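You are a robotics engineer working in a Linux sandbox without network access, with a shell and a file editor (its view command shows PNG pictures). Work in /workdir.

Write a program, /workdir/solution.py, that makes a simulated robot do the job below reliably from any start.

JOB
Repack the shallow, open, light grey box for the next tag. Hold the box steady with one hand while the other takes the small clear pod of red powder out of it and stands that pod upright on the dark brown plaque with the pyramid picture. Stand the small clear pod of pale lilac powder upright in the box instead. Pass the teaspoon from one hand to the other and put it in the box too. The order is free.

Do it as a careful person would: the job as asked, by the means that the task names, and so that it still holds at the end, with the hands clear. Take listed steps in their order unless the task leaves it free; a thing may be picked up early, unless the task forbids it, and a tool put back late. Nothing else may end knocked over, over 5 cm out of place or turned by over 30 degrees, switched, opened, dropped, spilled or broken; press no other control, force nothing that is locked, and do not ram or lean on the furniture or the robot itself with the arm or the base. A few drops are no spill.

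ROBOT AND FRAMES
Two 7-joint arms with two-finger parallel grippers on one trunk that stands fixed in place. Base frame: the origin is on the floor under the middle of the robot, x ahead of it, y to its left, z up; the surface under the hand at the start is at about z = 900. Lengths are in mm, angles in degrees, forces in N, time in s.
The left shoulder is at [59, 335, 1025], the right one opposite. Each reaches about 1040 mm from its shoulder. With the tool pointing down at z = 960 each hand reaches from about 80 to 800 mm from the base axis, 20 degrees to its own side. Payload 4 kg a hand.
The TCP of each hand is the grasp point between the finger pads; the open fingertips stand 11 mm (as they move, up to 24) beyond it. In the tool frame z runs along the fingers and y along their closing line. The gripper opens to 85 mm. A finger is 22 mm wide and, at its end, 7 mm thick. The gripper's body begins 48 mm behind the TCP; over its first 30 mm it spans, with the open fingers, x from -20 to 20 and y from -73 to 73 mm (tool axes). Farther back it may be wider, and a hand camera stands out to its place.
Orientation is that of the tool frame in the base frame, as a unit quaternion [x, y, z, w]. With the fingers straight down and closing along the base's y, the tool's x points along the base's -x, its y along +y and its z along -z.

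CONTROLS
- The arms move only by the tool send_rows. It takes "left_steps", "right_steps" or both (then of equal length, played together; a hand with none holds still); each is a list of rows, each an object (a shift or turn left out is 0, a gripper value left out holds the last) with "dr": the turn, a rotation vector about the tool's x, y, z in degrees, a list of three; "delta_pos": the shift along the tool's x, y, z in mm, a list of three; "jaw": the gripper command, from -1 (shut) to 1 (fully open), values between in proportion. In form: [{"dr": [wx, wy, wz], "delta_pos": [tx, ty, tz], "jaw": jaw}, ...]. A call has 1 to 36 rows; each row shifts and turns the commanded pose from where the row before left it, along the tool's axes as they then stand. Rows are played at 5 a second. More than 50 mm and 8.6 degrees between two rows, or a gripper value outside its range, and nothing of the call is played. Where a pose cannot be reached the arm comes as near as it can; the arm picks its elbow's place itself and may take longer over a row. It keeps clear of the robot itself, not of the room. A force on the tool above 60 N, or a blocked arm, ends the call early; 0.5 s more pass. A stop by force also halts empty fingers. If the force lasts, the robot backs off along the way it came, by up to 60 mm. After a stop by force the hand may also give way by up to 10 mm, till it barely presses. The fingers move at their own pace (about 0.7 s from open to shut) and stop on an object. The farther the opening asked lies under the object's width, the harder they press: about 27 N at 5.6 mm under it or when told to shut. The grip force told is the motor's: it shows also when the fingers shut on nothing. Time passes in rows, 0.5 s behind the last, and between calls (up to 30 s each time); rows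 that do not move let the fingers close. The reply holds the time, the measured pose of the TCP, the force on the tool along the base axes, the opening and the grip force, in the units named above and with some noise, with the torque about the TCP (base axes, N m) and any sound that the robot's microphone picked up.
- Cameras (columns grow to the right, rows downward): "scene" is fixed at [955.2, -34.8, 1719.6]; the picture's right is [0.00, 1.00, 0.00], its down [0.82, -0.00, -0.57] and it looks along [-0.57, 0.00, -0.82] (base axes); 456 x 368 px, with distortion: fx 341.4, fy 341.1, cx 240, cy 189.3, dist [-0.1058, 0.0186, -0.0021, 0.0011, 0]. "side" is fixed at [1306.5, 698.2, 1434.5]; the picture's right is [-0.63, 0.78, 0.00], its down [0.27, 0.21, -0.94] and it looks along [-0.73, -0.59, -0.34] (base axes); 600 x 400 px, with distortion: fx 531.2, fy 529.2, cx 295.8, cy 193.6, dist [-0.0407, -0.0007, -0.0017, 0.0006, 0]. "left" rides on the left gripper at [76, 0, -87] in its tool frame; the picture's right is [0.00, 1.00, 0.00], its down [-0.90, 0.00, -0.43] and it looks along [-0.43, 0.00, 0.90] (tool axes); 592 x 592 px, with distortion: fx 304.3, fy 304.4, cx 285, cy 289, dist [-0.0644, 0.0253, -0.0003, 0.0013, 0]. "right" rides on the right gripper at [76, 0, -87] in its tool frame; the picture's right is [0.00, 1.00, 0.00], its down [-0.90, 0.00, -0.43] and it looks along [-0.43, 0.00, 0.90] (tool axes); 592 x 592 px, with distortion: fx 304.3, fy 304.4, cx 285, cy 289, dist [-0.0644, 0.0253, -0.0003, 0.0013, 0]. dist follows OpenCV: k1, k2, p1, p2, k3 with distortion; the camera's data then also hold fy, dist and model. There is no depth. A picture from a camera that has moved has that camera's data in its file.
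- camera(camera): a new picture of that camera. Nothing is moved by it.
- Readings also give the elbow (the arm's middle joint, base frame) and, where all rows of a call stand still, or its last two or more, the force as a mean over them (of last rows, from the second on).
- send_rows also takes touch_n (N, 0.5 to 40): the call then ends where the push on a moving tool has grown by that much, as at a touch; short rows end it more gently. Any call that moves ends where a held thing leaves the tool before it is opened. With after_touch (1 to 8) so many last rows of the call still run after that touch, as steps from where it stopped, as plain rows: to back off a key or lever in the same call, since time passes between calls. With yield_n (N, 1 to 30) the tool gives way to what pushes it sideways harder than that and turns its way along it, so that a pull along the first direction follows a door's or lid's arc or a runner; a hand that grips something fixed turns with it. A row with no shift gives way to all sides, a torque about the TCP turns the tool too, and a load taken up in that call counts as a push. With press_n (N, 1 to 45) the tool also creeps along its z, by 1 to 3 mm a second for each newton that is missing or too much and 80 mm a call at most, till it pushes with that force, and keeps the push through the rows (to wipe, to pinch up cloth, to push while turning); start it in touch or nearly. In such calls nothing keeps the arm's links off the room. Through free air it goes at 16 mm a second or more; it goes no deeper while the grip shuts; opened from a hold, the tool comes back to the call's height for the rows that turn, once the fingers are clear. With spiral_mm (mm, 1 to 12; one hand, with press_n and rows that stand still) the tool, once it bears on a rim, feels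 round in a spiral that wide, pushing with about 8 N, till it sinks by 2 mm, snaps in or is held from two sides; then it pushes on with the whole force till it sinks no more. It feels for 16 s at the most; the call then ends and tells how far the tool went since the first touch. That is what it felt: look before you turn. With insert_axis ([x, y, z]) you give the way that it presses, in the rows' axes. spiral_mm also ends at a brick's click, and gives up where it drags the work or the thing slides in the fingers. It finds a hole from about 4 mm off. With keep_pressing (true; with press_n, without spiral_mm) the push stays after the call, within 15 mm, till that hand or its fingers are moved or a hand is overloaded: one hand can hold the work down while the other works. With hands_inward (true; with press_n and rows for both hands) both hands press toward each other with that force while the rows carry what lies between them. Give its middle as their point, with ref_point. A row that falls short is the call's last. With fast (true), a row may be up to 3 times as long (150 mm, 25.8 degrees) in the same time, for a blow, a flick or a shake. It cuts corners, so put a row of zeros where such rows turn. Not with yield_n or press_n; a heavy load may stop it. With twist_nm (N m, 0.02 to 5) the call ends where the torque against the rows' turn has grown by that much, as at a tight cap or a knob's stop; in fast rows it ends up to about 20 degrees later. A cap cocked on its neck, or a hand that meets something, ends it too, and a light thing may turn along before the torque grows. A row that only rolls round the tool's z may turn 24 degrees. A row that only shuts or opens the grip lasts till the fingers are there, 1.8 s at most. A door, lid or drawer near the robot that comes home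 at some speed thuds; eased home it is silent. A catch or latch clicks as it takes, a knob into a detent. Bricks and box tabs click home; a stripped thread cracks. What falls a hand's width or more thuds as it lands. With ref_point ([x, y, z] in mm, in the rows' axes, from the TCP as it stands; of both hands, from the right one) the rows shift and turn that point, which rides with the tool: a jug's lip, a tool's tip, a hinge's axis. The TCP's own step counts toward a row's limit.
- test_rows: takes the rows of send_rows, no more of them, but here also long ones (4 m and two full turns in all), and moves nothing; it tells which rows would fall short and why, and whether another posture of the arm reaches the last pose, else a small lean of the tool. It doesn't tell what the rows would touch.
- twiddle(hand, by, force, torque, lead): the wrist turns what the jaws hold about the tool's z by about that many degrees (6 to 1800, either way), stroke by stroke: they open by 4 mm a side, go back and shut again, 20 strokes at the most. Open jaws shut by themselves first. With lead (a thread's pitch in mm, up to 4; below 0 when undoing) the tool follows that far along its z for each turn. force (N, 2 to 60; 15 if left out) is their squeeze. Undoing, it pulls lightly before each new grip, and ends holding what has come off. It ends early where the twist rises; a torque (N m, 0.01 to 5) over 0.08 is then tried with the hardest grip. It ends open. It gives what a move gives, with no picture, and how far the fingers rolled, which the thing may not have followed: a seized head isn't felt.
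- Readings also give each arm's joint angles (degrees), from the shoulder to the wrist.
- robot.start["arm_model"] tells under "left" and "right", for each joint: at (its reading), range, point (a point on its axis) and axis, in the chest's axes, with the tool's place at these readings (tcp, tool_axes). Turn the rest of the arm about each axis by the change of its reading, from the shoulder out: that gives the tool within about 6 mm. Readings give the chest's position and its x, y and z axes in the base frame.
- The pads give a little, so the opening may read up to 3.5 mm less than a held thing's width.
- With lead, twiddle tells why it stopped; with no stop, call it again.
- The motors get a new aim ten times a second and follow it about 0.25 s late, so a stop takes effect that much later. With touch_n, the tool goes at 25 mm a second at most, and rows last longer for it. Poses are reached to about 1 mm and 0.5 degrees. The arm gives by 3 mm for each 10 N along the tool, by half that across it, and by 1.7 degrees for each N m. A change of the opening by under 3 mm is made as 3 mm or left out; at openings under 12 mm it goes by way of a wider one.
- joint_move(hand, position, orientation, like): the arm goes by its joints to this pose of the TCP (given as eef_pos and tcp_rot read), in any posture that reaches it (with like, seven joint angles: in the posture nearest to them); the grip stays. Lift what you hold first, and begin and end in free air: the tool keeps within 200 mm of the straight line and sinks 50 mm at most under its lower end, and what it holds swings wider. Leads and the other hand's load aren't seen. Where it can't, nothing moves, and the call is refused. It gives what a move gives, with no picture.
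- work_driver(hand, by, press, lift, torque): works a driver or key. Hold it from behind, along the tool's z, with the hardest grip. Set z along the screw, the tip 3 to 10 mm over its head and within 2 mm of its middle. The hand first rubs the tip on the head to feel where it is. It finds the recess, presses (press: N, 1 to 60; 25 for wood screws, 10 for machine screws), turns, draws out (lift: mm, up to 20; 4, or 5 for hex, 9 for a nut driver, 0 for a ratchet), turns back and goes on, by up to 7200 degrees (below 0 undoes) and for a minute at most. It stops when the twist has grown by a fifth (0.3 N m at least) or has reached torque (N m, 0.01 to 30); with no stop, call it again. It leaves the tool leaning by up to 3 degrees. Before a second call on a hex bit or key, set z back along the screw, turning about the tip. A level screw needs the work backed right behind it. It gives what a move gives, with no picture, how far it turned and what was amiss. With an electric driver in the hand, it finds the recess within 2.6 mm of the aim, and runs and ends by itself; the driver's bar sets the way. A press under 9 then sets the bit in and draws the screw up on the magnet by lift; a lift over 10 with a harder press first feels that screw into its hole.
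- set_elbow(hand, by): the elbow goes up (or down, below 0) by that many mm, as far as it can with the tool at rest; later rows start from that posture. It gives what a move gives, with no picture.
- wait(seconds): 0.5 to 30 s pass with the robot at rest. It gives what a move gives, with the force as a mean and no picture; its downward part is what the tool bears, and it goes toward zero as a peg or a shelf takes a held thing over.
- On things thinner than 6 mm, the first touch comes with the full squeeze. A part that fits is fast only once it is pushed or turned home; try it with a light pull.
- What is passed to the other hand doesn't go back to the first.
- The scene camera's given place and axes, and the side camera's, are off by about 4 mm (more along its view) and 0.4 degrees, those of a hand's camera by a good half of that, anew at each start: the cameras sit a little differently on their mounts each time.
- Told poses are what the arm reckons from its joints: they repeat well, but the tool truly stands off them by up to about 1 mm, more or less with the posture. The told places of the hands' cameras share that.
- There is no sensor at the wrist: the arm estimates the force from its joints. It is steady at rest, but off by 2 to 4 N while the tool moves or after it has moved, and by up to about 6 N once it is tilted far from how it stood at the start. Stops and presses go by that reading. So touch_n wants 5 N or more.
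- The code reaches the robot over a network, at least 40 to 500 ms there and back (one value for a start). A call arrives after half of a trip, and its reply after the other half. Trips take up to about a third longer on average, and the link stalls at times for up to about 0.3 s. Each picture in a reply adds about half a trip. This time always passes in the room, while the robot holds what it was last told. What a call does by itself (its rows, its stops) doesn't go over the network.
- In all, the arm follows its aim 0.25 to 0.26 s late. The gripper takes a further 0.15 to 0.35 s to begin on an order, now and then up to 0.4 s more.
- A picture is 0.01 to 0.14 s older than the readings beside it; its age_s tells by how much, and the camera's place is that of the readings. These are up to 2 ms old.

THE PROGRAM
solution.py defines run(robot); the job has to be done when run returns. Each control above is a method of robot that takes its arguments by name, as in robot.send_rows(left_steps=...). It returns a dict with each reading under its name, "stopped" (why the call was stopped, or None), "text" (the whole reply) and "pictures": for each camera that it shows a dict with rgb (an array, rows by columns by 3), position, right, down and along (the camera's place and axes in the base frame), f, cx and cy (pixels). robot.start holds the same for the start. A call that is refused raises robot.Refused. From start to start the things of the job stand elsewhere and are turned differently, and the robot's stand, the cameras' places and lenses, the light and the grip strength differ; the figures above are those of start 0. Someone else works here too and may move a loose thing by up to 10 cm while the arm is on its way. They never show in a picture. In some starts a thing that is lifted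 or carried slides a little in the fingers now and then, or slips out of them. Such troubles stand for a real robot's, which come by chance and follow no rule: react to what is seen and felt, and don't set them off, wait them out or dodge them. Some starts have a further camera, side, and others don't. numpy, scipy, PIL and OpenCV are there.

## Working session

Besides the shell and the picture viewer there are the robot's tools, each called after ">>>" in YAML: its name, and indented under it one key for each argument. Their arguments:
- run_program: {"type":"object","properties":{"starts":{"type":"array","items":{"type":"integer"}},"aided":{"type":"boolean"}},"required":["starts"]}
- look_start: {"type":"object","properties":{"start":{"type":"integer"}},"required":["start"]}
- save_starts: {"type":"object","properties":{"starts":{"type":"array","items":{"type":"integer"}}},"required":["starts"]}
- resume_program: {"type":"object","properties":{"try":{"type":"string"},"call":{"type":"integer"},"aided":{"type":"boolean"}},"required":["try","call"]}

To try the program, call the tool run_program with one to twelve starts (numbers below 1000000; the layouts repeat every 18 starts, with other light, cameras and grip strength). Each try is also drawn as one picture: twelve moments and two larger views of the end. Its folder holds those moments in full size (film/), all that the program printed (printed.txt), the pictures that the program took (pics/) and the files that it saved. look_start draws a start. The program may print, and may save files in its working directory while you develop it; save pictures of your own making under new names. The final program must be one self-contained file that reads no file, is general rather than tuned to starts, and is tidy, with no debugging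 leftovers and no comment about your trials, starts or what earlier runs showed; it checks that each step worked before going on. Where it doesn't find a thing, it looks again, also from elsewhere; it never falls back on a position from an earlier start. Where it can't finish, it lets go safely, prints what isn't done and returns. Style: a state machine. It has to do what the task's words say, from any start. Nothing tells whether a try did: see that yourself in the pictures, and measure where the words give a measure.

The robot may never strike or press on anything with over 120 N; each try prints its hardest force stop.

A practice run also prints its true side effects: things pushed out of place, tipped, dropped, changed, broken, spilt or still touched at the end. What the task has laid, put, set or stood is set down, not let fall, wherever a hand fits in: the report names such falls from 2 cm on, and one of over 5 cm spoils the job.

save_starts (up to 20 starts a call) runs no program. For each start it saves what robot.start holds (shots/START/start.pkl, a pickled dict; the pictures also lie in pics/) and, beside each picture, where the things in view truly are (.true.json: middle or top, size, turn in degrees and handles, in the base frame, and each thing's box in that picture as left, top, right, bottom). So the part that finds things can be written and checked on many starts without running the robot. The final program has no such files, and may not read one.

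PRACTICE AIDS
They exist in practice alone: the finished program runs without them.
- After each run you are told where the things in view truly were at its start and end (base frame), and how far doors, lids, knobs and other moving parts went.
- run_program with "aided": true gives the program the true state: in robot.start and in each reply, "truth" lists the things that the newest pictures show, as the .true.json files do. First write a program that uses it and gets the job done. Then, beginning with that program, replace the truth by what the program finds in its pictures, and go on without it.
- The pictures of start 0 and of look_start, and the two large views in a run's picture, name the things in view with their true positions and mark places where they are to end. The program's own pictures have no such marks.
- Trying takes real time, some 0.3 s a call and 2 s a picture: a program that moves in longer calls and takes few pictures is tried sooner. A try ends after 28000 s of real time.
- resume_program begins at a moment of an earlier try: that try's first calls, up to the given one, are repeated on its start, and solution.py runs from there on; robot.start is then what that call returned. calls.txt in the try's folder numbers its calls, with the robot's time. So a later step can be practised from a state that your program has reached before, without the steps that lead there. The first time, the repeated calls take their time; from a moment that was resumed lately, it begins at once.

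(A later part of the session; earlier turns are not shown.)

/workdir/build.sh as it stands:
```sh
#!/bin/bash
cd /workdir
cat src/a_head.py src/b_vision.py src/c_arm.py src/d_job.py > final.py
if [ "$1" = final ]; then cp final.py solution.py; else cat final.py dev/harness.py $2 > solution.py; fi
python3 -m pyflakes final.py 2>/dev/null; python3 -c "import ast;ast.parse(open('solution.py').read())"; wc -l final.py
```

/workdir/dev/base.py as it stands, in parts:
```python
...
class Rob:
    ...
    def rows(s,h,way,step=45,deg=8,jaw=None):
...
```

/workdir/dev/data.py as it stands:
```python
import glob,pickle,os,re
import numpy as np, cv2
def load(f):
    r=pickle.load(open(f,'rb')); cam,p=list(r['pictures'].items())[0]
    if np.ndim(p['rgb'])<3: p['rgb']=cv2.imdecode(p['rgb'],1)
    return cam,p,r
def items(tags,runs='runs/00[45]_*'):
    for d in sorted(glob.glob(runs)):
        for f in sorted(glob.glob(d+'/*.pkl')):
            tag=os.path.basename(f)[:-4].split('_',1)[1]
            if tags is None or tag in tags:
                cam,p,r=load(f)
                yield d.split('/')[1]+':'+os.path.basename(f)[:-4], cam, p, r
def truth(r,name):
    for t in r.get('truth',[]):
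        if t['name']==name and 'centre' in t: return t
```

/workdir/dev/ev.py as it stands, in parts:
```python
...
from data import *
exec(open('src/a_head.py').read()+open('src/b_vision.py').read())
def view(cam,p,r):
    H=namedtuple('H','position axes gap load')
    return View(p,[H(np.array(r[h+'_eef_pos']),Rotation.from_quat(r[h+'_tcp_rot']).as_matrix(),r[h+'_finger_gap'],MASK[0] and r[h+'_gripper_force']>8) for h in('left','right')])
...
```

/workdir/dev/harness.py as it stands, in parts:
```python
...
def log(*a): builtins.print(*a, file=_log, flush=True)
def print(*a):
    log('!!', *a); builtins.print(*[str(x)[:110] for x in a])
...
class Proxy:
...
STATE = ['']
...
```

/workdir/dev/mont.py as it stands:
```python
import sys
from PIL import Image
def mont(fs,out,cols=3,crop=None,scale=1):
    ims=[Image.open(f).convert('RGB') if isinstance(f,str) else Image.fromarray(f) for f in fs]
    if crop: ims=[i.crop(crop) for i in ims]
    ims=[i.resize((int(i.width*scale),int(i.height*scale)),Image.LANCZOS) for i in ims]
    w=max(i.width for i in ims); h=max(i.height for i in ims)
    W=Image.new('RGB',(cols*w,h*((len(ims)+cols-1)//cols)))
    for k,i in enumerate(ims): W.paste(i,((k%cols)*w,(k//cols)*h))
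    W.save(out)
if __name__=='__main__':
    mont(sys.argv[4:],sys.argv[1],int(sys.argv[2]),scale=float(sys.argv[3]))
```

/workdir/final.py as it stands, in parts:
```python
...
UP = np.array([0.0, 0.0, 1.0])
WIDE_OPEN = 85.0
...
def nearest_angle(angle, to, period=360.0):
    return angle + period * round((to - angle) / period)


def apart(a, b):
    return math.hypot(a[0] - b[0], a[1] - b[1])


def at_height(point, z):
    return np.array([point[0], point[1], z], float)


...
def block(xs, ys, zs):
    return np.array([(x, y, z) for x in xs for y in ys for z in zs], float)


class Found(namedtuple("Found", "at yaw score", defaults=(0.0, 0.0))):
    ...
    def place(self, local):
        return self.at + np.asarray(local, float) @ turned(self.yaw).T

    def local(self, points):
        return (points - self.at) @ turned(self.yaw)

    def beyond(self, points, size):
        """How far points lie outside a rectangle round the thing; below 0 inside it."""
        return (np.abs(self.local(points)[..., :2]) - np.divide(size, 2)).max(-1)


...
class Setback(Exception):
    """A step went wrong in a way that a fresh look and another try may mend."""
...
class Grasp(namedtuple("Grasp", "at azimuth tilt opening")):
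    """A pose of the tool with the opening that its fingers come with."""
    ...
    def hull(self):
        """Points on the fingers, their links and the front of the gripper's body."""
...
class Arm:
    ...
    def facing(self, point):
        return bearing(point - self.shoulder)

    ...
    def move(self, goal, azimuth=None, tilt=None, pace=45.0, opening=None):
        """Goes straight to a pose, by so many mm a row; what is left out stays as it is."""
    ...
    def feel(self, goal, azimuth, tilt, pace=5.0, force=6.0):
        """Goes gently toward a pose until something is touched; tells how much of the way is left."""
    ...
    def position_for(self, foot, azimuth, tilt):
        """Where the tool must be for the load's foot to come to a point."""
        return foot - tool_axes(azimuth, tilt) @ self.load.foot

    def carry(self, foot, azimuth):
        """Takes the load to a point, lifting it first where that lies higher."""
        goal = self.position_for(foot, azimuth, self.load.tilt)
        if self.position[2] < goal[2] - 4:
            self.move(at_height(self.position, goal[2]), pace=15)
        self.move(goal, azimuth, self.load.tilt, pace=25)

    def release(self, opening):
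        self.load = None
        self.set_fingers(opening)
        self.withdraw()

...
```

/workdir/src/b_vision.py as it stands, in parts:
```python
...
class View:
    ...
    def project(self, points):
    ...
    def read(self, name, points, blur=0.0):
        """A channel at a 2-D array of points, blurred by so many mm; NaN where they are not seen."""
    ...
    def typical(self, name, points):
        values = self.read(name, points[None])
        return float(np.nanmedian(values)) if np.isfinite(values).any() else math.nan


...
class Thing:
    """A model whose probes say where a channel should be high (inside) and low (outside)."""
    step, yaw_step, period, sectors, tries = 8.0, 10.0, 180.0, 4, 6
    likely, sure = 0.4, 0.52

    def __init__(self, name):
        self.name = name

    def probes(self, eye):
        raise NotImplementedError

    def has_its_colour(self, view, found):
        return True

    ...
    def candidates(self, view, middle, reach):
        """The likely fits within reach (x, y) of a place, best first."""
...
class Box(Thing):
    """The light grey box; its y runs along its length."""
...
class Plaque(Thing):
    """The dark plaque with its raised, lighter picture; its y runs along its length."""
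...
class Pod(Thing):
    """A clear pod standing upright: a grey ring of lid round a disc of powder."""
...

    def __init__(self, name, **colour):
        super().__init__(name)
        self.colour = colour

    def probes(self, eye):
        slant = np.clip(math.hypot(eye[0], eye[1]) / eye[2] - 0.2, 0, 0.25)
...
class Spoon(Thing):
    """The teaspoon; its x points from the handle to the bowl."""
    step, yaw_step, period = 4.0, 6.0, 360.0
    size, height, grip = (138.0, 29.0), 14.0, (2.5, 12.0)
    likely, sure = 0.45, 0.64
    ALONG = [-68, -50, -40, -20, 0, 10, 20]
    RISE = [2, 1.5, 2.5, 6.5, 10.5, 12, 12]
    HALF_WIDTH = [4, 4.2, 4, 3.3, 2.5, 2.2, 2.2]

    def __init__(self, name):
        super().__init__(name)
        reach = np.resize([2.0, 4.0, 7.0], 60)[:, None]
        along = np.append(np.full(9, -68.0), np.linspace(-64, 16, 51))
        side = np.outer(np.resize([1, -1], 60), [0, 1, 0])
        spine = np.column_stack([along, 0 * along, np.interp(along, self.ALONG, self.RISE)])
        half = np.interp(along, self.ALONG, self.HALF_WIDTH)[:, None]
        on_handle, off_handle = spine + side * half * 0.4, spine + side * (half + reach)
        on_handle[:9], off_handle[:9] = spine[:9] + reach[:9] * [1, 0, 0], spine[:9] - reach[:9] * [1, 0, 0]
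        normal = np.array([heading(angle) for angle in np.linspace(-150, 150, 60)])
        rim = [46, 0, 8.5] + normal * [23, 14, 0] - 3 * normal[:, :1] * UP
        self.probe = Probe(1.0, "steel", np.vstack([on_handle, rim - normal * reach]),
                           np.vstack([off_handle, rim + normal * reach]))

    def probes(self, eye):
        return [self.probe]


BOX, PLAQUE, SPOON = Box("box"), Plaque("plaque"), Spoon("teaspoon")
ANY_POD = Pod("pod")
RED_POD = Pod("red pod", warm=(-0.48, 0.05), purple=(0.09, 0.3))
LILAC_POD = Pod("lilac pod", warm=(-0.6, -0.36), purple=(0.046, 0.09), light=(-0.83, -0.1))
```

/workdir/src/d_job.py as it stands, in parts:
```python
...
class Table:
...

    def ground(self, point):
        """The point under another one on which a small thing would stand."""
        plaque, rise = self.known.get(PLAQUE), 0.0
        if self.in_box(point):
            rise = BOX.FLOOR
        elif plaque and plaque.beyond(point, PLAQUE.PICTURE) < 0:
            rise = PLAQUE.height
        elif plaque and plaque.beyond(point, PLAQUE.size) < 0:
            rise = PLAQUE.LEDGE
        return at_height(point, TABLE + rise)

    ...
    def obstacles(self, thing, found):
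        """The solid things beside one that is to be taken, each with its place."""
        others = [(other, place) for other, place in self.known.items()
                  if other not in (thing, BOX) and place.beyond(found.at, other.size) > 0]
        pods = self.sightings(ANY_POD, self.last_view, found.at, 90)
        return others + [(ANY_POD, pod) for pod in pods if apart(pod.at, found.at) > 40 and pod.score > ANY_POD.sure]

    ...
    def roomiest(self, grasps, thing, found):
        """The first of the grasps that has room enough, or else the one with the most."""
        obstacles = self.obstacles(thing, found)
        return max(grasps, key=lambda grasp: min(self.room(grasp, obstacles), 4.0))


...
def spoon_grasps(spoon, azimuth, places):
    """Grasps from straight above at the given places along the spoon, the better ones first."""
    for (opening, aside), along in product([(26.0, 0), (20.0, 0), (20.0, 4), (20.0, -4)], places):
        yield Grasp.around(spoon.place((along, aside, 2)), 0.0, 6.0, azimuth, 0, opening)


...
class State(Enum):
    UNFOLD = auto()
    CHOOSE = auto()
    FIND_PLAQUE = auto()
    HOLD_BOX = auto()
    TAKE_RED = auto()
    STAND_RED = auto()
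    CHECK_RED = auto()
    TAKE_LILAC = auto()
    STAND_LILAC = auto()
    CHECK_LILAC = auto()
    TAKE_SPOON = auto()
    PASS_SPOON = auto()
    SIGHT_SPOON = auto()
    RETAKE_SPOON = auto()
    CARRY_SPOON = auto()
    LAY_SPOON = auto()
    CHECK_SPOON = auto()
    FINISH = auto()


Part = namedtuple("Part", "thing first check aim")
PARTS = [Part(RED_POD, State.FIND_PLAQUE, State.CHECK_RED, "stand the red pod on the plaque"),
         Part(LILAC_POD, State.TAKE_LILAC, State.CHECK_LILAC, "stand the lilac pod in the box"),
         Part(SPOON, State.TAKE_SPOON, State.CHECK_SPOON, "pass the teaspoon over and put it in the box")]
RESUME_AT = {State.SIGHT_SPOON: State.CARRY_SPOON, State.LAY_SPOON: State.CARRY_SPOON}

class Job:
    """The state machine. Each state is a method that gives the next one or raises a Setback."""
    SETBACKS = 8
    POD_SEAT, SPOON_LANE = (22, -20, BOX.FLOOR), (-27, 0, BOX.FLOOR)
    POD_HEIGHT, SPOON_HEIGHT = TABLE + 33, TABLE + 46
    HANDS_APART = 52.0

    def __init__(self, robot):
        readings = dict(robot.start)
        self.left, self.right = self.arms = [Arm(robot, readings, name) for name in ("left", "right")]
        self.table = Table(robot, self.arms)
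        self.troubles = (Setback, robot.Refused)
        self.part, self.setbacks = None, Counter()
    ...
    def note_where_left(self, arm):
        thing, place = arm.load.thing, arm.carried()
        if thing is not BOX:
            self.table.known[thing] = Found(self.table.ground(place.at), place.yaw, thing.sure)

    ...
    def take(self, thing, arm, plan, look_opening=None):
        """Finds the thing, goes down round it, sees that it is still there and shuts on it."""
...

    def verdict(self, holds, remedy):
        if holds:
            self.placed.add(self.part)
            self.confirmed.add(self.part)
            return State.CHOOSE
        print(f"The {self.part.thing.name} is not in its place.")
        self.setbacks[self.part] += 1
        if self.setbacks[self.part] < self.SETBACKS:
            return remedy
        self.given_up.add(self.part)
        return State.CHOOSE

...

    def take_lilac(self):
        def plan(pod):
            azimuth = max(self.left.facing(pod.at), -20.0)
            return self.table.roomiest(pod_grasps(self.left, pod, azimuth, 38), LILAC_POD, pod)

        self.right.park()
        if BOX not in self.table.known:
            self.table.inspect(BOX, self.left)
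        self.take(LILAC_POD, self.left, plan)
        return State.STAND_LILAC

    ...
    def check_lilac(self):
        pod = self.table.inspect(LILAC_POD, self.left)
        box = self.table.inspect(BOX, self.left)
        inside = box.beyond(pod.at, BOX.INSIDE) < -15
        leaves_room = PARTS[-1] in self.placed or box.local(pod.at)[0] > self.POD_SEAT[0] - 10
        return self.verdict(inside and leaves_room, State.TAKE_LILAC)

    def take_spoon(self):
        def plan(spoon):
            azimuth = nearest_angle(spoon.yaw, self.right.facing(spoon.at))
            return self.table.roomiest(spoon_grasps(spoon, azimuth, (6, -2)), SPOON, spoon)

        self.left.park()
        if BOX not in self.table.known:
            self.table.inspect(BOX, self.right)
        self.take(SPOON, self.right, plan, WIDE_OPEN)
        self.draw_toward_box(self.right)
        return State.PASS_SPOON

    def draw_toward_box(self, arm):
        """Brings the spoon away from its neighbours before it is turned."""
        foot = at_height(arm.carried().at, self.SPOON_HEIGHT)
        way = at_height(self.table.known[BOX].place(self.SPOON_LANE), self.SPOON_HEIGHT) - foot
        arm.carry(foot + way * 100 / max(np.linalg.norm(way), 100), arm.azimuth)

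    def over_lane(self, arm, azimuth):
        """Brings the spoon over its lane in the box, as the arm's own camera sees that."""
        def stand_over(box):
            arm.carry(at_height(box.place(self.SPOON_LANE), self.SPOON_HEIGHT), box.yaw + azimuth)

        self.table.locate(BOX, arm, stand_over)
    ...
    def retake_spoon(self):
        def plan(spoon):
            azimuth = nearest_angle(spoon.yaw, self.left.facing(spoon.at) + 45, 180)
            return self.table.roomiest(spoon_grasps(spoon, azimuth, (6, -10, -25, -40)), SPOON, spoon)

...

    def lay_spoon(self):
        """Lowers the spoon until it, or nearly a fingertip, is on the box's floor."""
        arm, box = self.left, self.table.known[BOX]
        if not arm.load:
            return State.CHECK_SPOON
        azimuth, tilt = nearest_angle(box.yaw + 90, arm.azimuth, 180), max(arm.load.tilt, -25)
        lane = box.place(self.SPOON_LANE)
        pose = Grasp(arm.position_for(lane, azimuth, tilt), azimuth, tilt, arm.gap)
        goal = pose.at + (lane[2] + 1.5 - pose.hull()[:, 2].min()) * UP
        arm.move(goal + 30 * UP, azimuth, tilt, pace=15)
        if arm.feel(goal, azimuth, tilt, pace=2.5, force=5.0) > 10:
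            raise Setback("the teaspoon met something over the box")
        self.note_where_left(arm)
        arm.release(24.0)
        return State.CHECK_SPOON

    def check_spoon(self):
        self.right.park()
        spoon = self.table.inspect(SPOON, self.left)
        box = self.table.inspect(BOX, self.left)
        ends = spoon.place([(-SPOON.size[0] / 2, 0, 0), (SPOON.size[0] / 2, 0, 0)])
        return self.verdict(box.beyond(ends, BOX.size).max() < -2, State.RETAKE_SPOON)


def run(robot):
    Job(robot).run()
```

View /workdir/pics/m1.png

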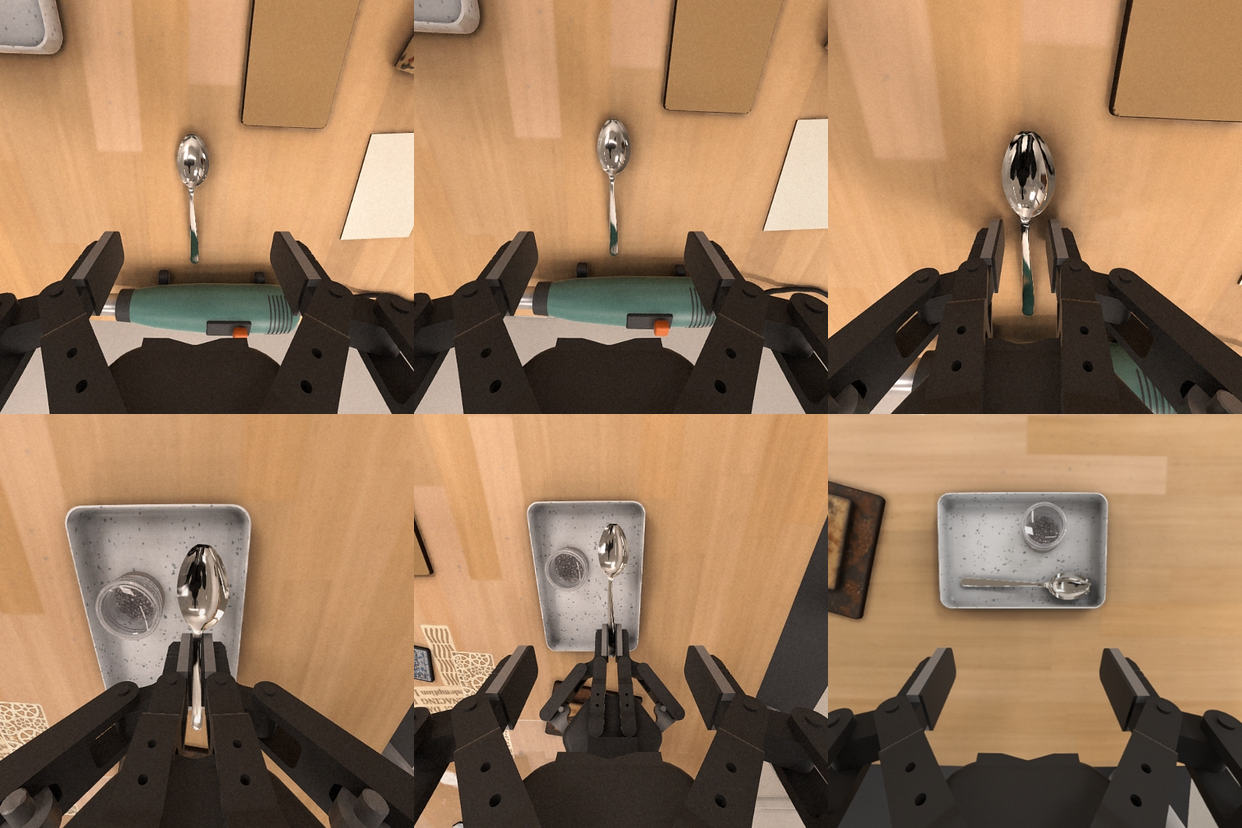

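```bash
cd /workdir && python3 - <<'E'
s=open('src/d_job.py').read()
def rep(a,b):
    global s
    assert s.count(a)==1,(s.count(a),a)
    s=s.replace(a,b)
rep('''    TAKE_LILAC = auto()
    STAND_LILAC = auto()
    CHECK_LILAC = auto()
    TAKE_SPOON = auto()
''','''    TAKE_SPOON = auto()
    REST_SPOON = auto()
''')
rep('''    CHECK_SPOON = auto()
''','''    CHECK_SPOON = auto()
    TAKE_LILAC = auto()
    STAND_LILAC = auto()
    CHECK_LILAC = auto()
''')
rep('''         Part(LILAC_POD, State.TAKE_LILAC, State.CHECK_LILAC, "stand the lilac pod in the box"),
         Part(SPOON, State.TAKE_SPOON, State.CHECK_SPOON, "pass the teaspoon over and put it in the box")]
''','''         Part(SPOON, State.TAKE_SPOON, State.CHECK_SPOON, "pass the teaspoon over and put it in the box"),
         Part(LILAC_POD, State.TAKE_LILAC, State.CHECK_LILAC, "stand the lilac pod in the box")]
''')
# move lilac methods to the end
a=s.index('    def take_lilac(self):'); b=s.index('    def take_spoon(self):')
lil=s[a:b]; s=s[:a]+s[b:]
lil=lil.replace('''        inside = box.beyond(pod.at, BOX.INSIDE) < -15
        leaves_room = PARTS[-1] in self.placed or box.local(pod.at)[0] > self.POD_SEAT[0] - 10
        return self.verdict(inside and leaves_room, State.TAKE_LILAC)
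''','''        return self.verdict(box.beyond(pod.at, BOX.INSIDE) < -15, State.TAKE_LILAC)
''')
rep('''

def run(robot):''','\n'+lil+'''
def run(robot):''')
rep('''        ends = spoon.place([(-SPOON.size[0] / 2, 0, 0), (SPOON.size[0] / 2, 0, 0)])
        return self.verdict(box.beyond(ends, BOX.size).max() < -2, State.RETAKE_SPOON)
''','''        spine = spoon.place(SPOON.SPINE)
        inside = box.beyond(spine, BOX.size).max() < -2
        leaves_room = PARTS[-1] in self.placed or box.local(spine)[:, 0].max() < self.SPOON_LANE[0] + 14
        return self.verdict(inside and leaves_room, State.RETAKE_SPOON)
''')
rep('''            return self.table.roomiest(spoon_grasps(spoon, azimuth, (6, -2)), SPOON, spoon)
''','''            places = SPOON.ANYWHERE if self.table.meets_box(spoon) else SPOON.NECK
            return self.table.roomiest(spoon_grasps(spoon, azimuth, places), SPOON, spoon)
''')
rep('''        self.take(SPOON, self.right, plan, WIDE_OPEN)
        self.draw_toward_box(self.right)
        return State.PASS_SPOON
''','''        self.take(SPOON, self.right, plan, WIDE_OPEN)
        if self.table.meets_box(self.table.known[SPOON]):
            return State.REST_SPOON
        self.draw_toward_box(self.right)
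        return State.PASS_SPOON

    def rest_spoon(self):
        """Lays a spoon that was taken off the box flat on the table, to take it anew by its neck."""
        arm, box = self.right, self.table.known[BOX]
        if arm.load:
            spot, azimuth = box.place(self.SPOON_REST), nearest_angle(box.yaw, arm.facing(box.at), 180)
            arm.carry(at_height(spot, self.SPOON_HEIGHT), azimuth)
            self.lay(arm, spot, azimuth)
        return State.TAKE_SPOON
''')
rep("spoon_grasps(spoon, azimuth, (6, -10, -25, -40))","spoon_grasps(spoon, azimuth, SPOON.ANYWHERE)")
a=s.index('    def lay_spoon(self):'); b=s.index('    def check_spoon(self):')
s=s[:a]+'''    def lay_spoon(self):
        arm, box = self.left, self.table.known[BOX]
        if arm.load:
            self.lay(arm, box.place(self.SPOON_LANE), nearest_angle(box.yaw + 90, arm.azimuth, 180))
        return State.CHECK_SPOON

'''+s[b:]
rep('''    def verdict(self, holds, remedy):''','''    def lay(self, arm, spot, azimuth):
        """Lowers the spoon until it, or nearly a fingertip, is on the ground, and lets go."""
        tilt = max(arm.load.tilt, -25)
        pose = Grasp(arm.position_for(spot, azimuth, tilt), azimuth, tilt, arm.gap)
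        goal = pose.at + (spot[2] + 1.5 - pose.hull()[:, 2].min()) * UP
        arm.move(goal + 30 * UP, azimuth, tilt, pace=15)
        if arm.feel(goal, azimuth, tilt, pace=2.5, force=5.0) > 10:
            raise Setback("the teaspoon met something on its way down")
        self.note_where_left(arm)
        arm.release(24.0)

    def verdict(self, holds, remedy):''')
rep('''    POD_SEAT, SPOON_LANE = (22, -20, BOX.FLOOR), (-27, 0, BOX.FLOOR)
''','''    POD_SEAT, SPOON_LANE, SPOON_REST = (22, -20, BOX.FLOOR), (-27, 0, BOX.FLOOR), (-20, -140, 0)
''')
rep('''    def ground(self, point):''','''    def meets_box(self, spoon):
        return self.known[BOX].beyond(spoon.place(SPOON.SPINE), BOX.size).min() < 0

    def ground(self, point):''')
rep('''                  if other not in (thing, BOX) and place.beyond(found.at, other.size) > 0]''',
'''                  if other not in (thing, BOX) and place.beyond(found.at, other.size) > 0]''')
open('src/d_job.py','w').write(s)
s=open('src/b_vision.py').read()
rep('''    HALF_WIDTH = [4, 4.2, 4, 3.3, 2.5, 2.2, 2.2]
''','''    HALF_WIDTH = [4, 4.2, 4, 3.3, 2.5, 2.2, 2.2]
    SPINE = block(np.linspace(-69, 69, 15), [0], [0])
    NECK, ANYWHERE = (6, -2), (6, -6, -18, -30, -42, -54)
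''')
rep('''        return [self.probe]
''','''        return [self.probe]

    def has_its_colour(self, view, found):
        return abs(view.typical("purple", found.place(self.probe.inside))) < 0.1
''')
open('src/b_vision.py','w').write(s)
E
python3 - <<'E'
import sys; sys.path.insert(0,'dev')
from ev import *
Spoon.has_its_colour=lambda s,v,f: True
G=[];B=[]
for n,cam,p,r in items(['take_spoon','check_spoon'],'runs/00[789]_*'):
    t=truth(r,'teaspoon')
    if not t: continue
    v=view(cam,p,r); at=np.array(t['centre'][:2]+[t['centre'][2]-7.])
    for f in SPOON.candidates(v,at,125):
        if f.score<0.45: continue
        row=[f.score]+[v.typical(c,f.place(SPOON.probe.inside)) for c in('warm','purple','light')]
        (G if apart(f.at,at)<12 and abs(nearest_angle(f.yaw-t['yaw'],0))<20 else B).append(row+[apart(f.at,at)])
G=np.array(G);B=np.array(B); print(len(G),G.min(0).round(2),G.max(0).round(2)); print(B[np.argsort(-B[:,0])][:22].round(2).tolist())
E
```

```text
92 [ 0.48 -0.49  0.02 -0.6   0.21] [ 1.   -0.31  0.05  0.31 11.81]
[[0.76, -0.42, 0.04, -0.2, 92.17], [0.7, -0.35, -0.11, -1.03, 99.47], [0.69, -0.54, -0.13, -0.74, 133.6], [0.67, -0.43, 0.05, -0.18, 16.41], [0.66, -0.51, -0.14, -0.8, 179.02], [0.66, -0.4, 0.04, -0.17, 14.73], [0.66, -0.56, -0.13, -0.79, 151.66], [0.66, -0.38, 0.04, -0.31, 13.51], [0.66, -0.38, -0.12, -1.03, 101.66], [0.66, -0.33, 0.02, -0.18, 12.1], [0.66, -0.49, -0.1, -0.64, 101.01], [0.65, -0.42, 0.04, -0.1, 12.38], [0.65, -0.45, 0.03, -0.21, 13.5], [0.64, -0.4, 0.04, -0.25, 16.93], [0.64, -0.33, 0.02, -0.2, 14.34], [0.63, -0.42, 0.05, -0.22, 37.79], [0.63, -0.36, -0.12, -1.04, 109.1], [0.62, -0.42, 0.03, -0.25, 19.0], [0.61, -0.42, 0.04, -0.13, 20.27], [0.61, -0.43, 0.04, -0.38, 23.13], [0.61, -0.46, -0.09, -0.59, 177.37], [0.61,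 -0.39, 0.03, -0.19, 17.91]]
```

```bash
cd /workdir && python3 - <<'E'
s=open('src/b_vision.py').read()
def rep(a,b):
    global s
    assert s.count(a)==1,(s.count(a),a)
    s=s.replace(a,b)
rep('''
    def has_its_colour(self, view, found):
        return abs(view.typical("purple", found.place(self.probe.inside))) < 0.1
''','')
rep('''    def __init__(self, name):
        self.name = name
''','''    CORE = None

    def __init__(self, name, **colour):
        self.name, self.colour = name, colour
''')
s=s.replace("0.4, 0.52\n\n    CORE = None","0.4, 0.52\n    CORE = None")
rep('''    def has_its_colour(self, view, found):
        return True
''','''    def has_its_colour(self, view, found):
        """Whether each named channel lies within its bounds on the thing's core."""
        return all(low < view.typical(name, found.place(self.CORE)) < high
                   for name, (low, high) in self.colour.items())
''')
rep('''    def __init__(self, name, **colour):
        super().__init__(name)
        self.colour = colour

''','')
rep('''
    def has_its_colour(self, view, found):
        powder = found.place(self.CORE)
        return all(low < view.typical(name, powder) < high for name, (low, high) in self.colour.items())
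''','')
rep('''    def __init__(self, name):
        super().__init__(name)
''','''    def __init__(self, name, **colour):
        super().__init__(name, **colour)
''')
rep('''    SPINE = block(np.linspace(-69, 69, 15), [0], [0])
''','''    CORE = block(np.linspace(-69, 69, 24), [0], [5])
''')
rep('''BOX, PLAQUE, SPOON = Box("box"), Plaque("plaque"), Spoon("teaspoon")
ANY_POD = Pod("pod")
''','''BOX, PLAQUE, ANY_POD = Box("box"), Plaque("plaque"), Pod("pod")
SPOON = Spoon("teaspoon", purple=(-0.03, 0.1))
''')
open('src/b_vision.py','w').write(s)
s=open('src/d_job.py').read()
s=s.replace('SPOON.SPINE','SPOON.CORE')
open('src/d_job.py','w').write(s)
E
python3 - <<'E'
import sys; sys.path.insert(0,'dev')
from ev import *
from mont import mont
G=[];B=[];ims=[]
for n,cam,p,r in items(['take_spoon','check_spoon'],'runs/00[789]_*'):
    t=truth(r,'teaspoon')
    if not t: continue
    v=view(cam,p,r); at=np.array(t['centre'][:2]+[t['centre'][2]-7.])
    for f in SPOON.candidates(v,at,125):
        if f.score<0.45: continue
        row=[f.score]+[v.typical(c,f.place(SPOON.CORE)) for c in('warm','purple','light')]
        good=apart(f.at,at)<12 and abs(nearest_angle(f.yaw-t['yaw'],0))<20
        (G if good else B).append(row+[apart(f.at,at)])
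        if not good and apart(f.at,at)>45 and f.score>0.55:
            print(n,np.round(row,2),f.at.round(),round(f.yaw)); im=p['rgb'].copy()
            for u,w in zip(*v.project(f.place(SPOON.CORE))): cv2.circle(im,(int(u),int(w)),2,(255,0,0),-1)
            ims.append(im)
G=np.array(G);B=np.array(B); print(len(G),G.min(0).round(2),G.max(0).round(2))
if ims: mont(ims[:6],'pics/m1.png',3,scale=0.6)
E
```

```text
009_start81:020_take_spoon [ 0.56 -0.43  0.05 -0.34] [ 379. -344.  900.] -36
009_start81:021_take_spoon [ 0.76 -0.4   0.04 -0.27] [ 253. -249.  900.] -39
009_start81:021_take_spoon [ 0.59 -0.37  0.04 -0.3 ] [ 243. -271.  900.] -11
009_start81:021_take_spoon [ 0.55 -0.38  0.04 -0.31] [ 272. -234.  900.] -70
92 [ 0.48 -0.52  0.01 -1.1   0.21] [ 1.   -0.31  0.06  0.36 11.81]
```

View /workdir/pics/m1.png

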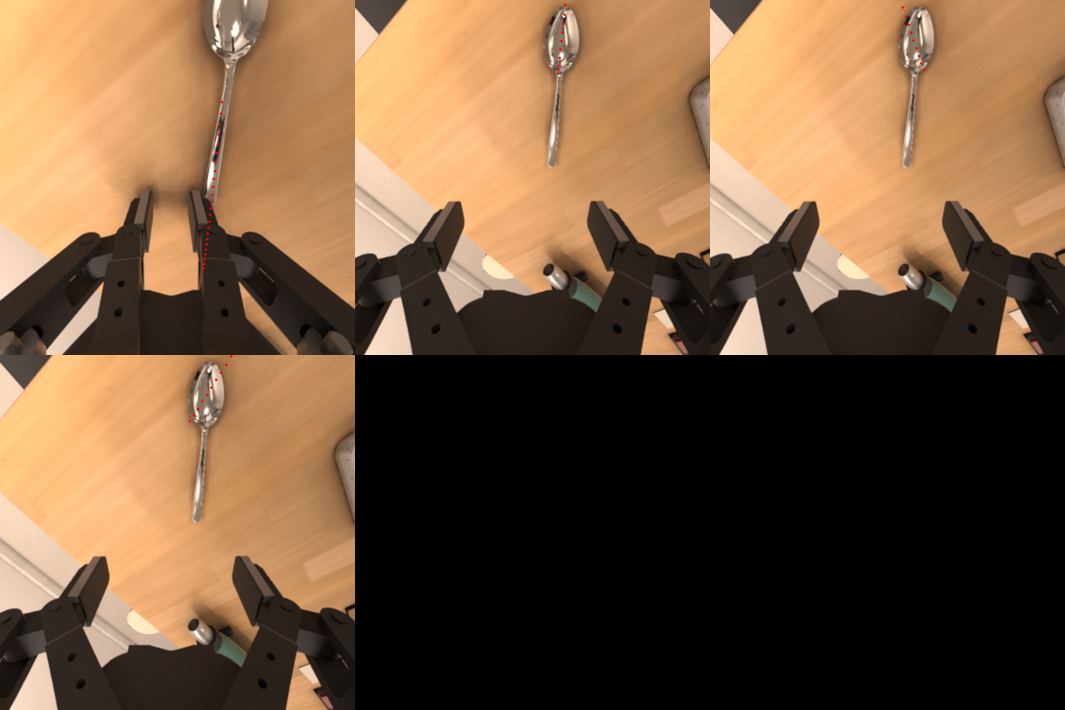

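```bash
cd /workdir && python3 - <<'E'
import pickle,json,glob
L={}
for k in range(18):
    for f in glob.glob(f'shots/{k}/**/*scene.true.json',recursive=True):
        T=json.load(open(f)); T=T if isinstance(T,list) else T.get('things',T.get('truth'))
        d={t['name']:t for t in T if 'centre' in t}
        L[k]=[round(v) for v in d['rust plaque']['centre'][:2]]
        print(k,d['powder tray']['centre'][:2],d['teaspoon']['centre'][:2],d['teaspoon']['yaw'],end=' | ')
open('dev/inject_base.py','w').write('''
LAYOUTS = %r
def layout_of(s):
    t = [t for t in s.start['truth'] if t['name'] == 'rust plaque' and 'centre' in t][0]
    return min(LAYOUTS, key=lambda k: apart(LAYOUTS[k], t['centre']))
def drop(s, h, rows):
    r = s._r
    if rows: r.send_rows(**{h + '_steps': rows})
    r.send_rows(**{h + '_steps': [{'jaw': 0.7 if s.rd[h + '_finger_gap'] > 30 else -0.3}, {}]})
    log('      INJECTED DROP', h)
DONE = []
_g = Proxy.__getattr__
def _g2(s, name):
    call = _g(s, name)
    def c(**kw):
        f = FAULTS.get(layout_of(s))
        if f and not DONE and name == 'send_rows' and STATE[0] == f[0] and f[1] + '_steps' in kw and len(kw[f[1] + '_steps']) >= f[2]:
            DONE.append(1); rows = kw[f[1] + '_steps']
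            drop(s, f[1], rows[:round(len(rows) * f[3])] + (f[4] if len(f) > 4 else []))
            r = dict(call(**{f[1] + '_steps': [{'jaw': -1}]})); r['stopped'] = 'injected: the held thing left the tool'
            return r
        return call(**kw)
    return c
Proxy.__getattr__ = _g2
''' % L)
E
cat > dev/f1.py <<'E'
FAULTS = {1: ('pass_spoon', 'right', 3, 0.3), 2: ('pass_spoon', 'right', 3, 0.45), 6: ('pass_spoon', 'right', 3, 0.2), 10: ('pass_spoon', 'right', 3, 0.7), 0: ('pass_spoon', 'right', 3, 0.0), 11: ('lay_spoon', 'left', 1, 0.0, [{'dr': [0, 0, 8]}, {'dr': [0, 0, 8], 'delta_pos': [0, 15, 0]}])}
E
cat dev/inject_base.py dev/f1.py > dev/x.py; ./build.sh dev dev/x.py
```

```text
0 [400.0, -110.0] [528.0, -95.0] 85.0 | 1 [450.0, -110.0] [539.0, -299.0] -68.0 | 2 [450.0, -110.0] [547.0, -316.0] -25.0 | 3 [450.0, -110.0] [456.0, -417.0] 92.0 | 4 [400.0, -160.0] [355.0, -388.0] -31.0 | 5 [450.0, -60.0] [651.0, -259.0] -128.0 | 6 [500.0, -110.0] [533.0, -292.0] -20.0 | 7 [400.0, -160.0] [349.0, -337.0] 53.0 | 8 [500.0, -110.0] [567.0, -278.0] 29.0 | 9 [450.0, -110.0] [367.0, -370.0] 143.0 | 10 [400.0, -110.0] [533.0, -289.0] -110.0 | 11 [450.0, -110.0] [497.0, -289.0] -36.0 | 12 [500.0, -110.0] [657.0, -306.0] 93.0 | 13 [400.0, -160.0] [392.0, -404.0] 88.0 | 14 [450.0, -110.0] [504.0, -288.0] -7.0 | 15 [500.0, -60.0] [431.0, -286.0] -150.0 | 16 [450.0, -110.0] [448.0, -433.0] 97.0 | 17 [450.0, -110.0] [411.0, -289.0] -68.0 | 1004 final.py
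```

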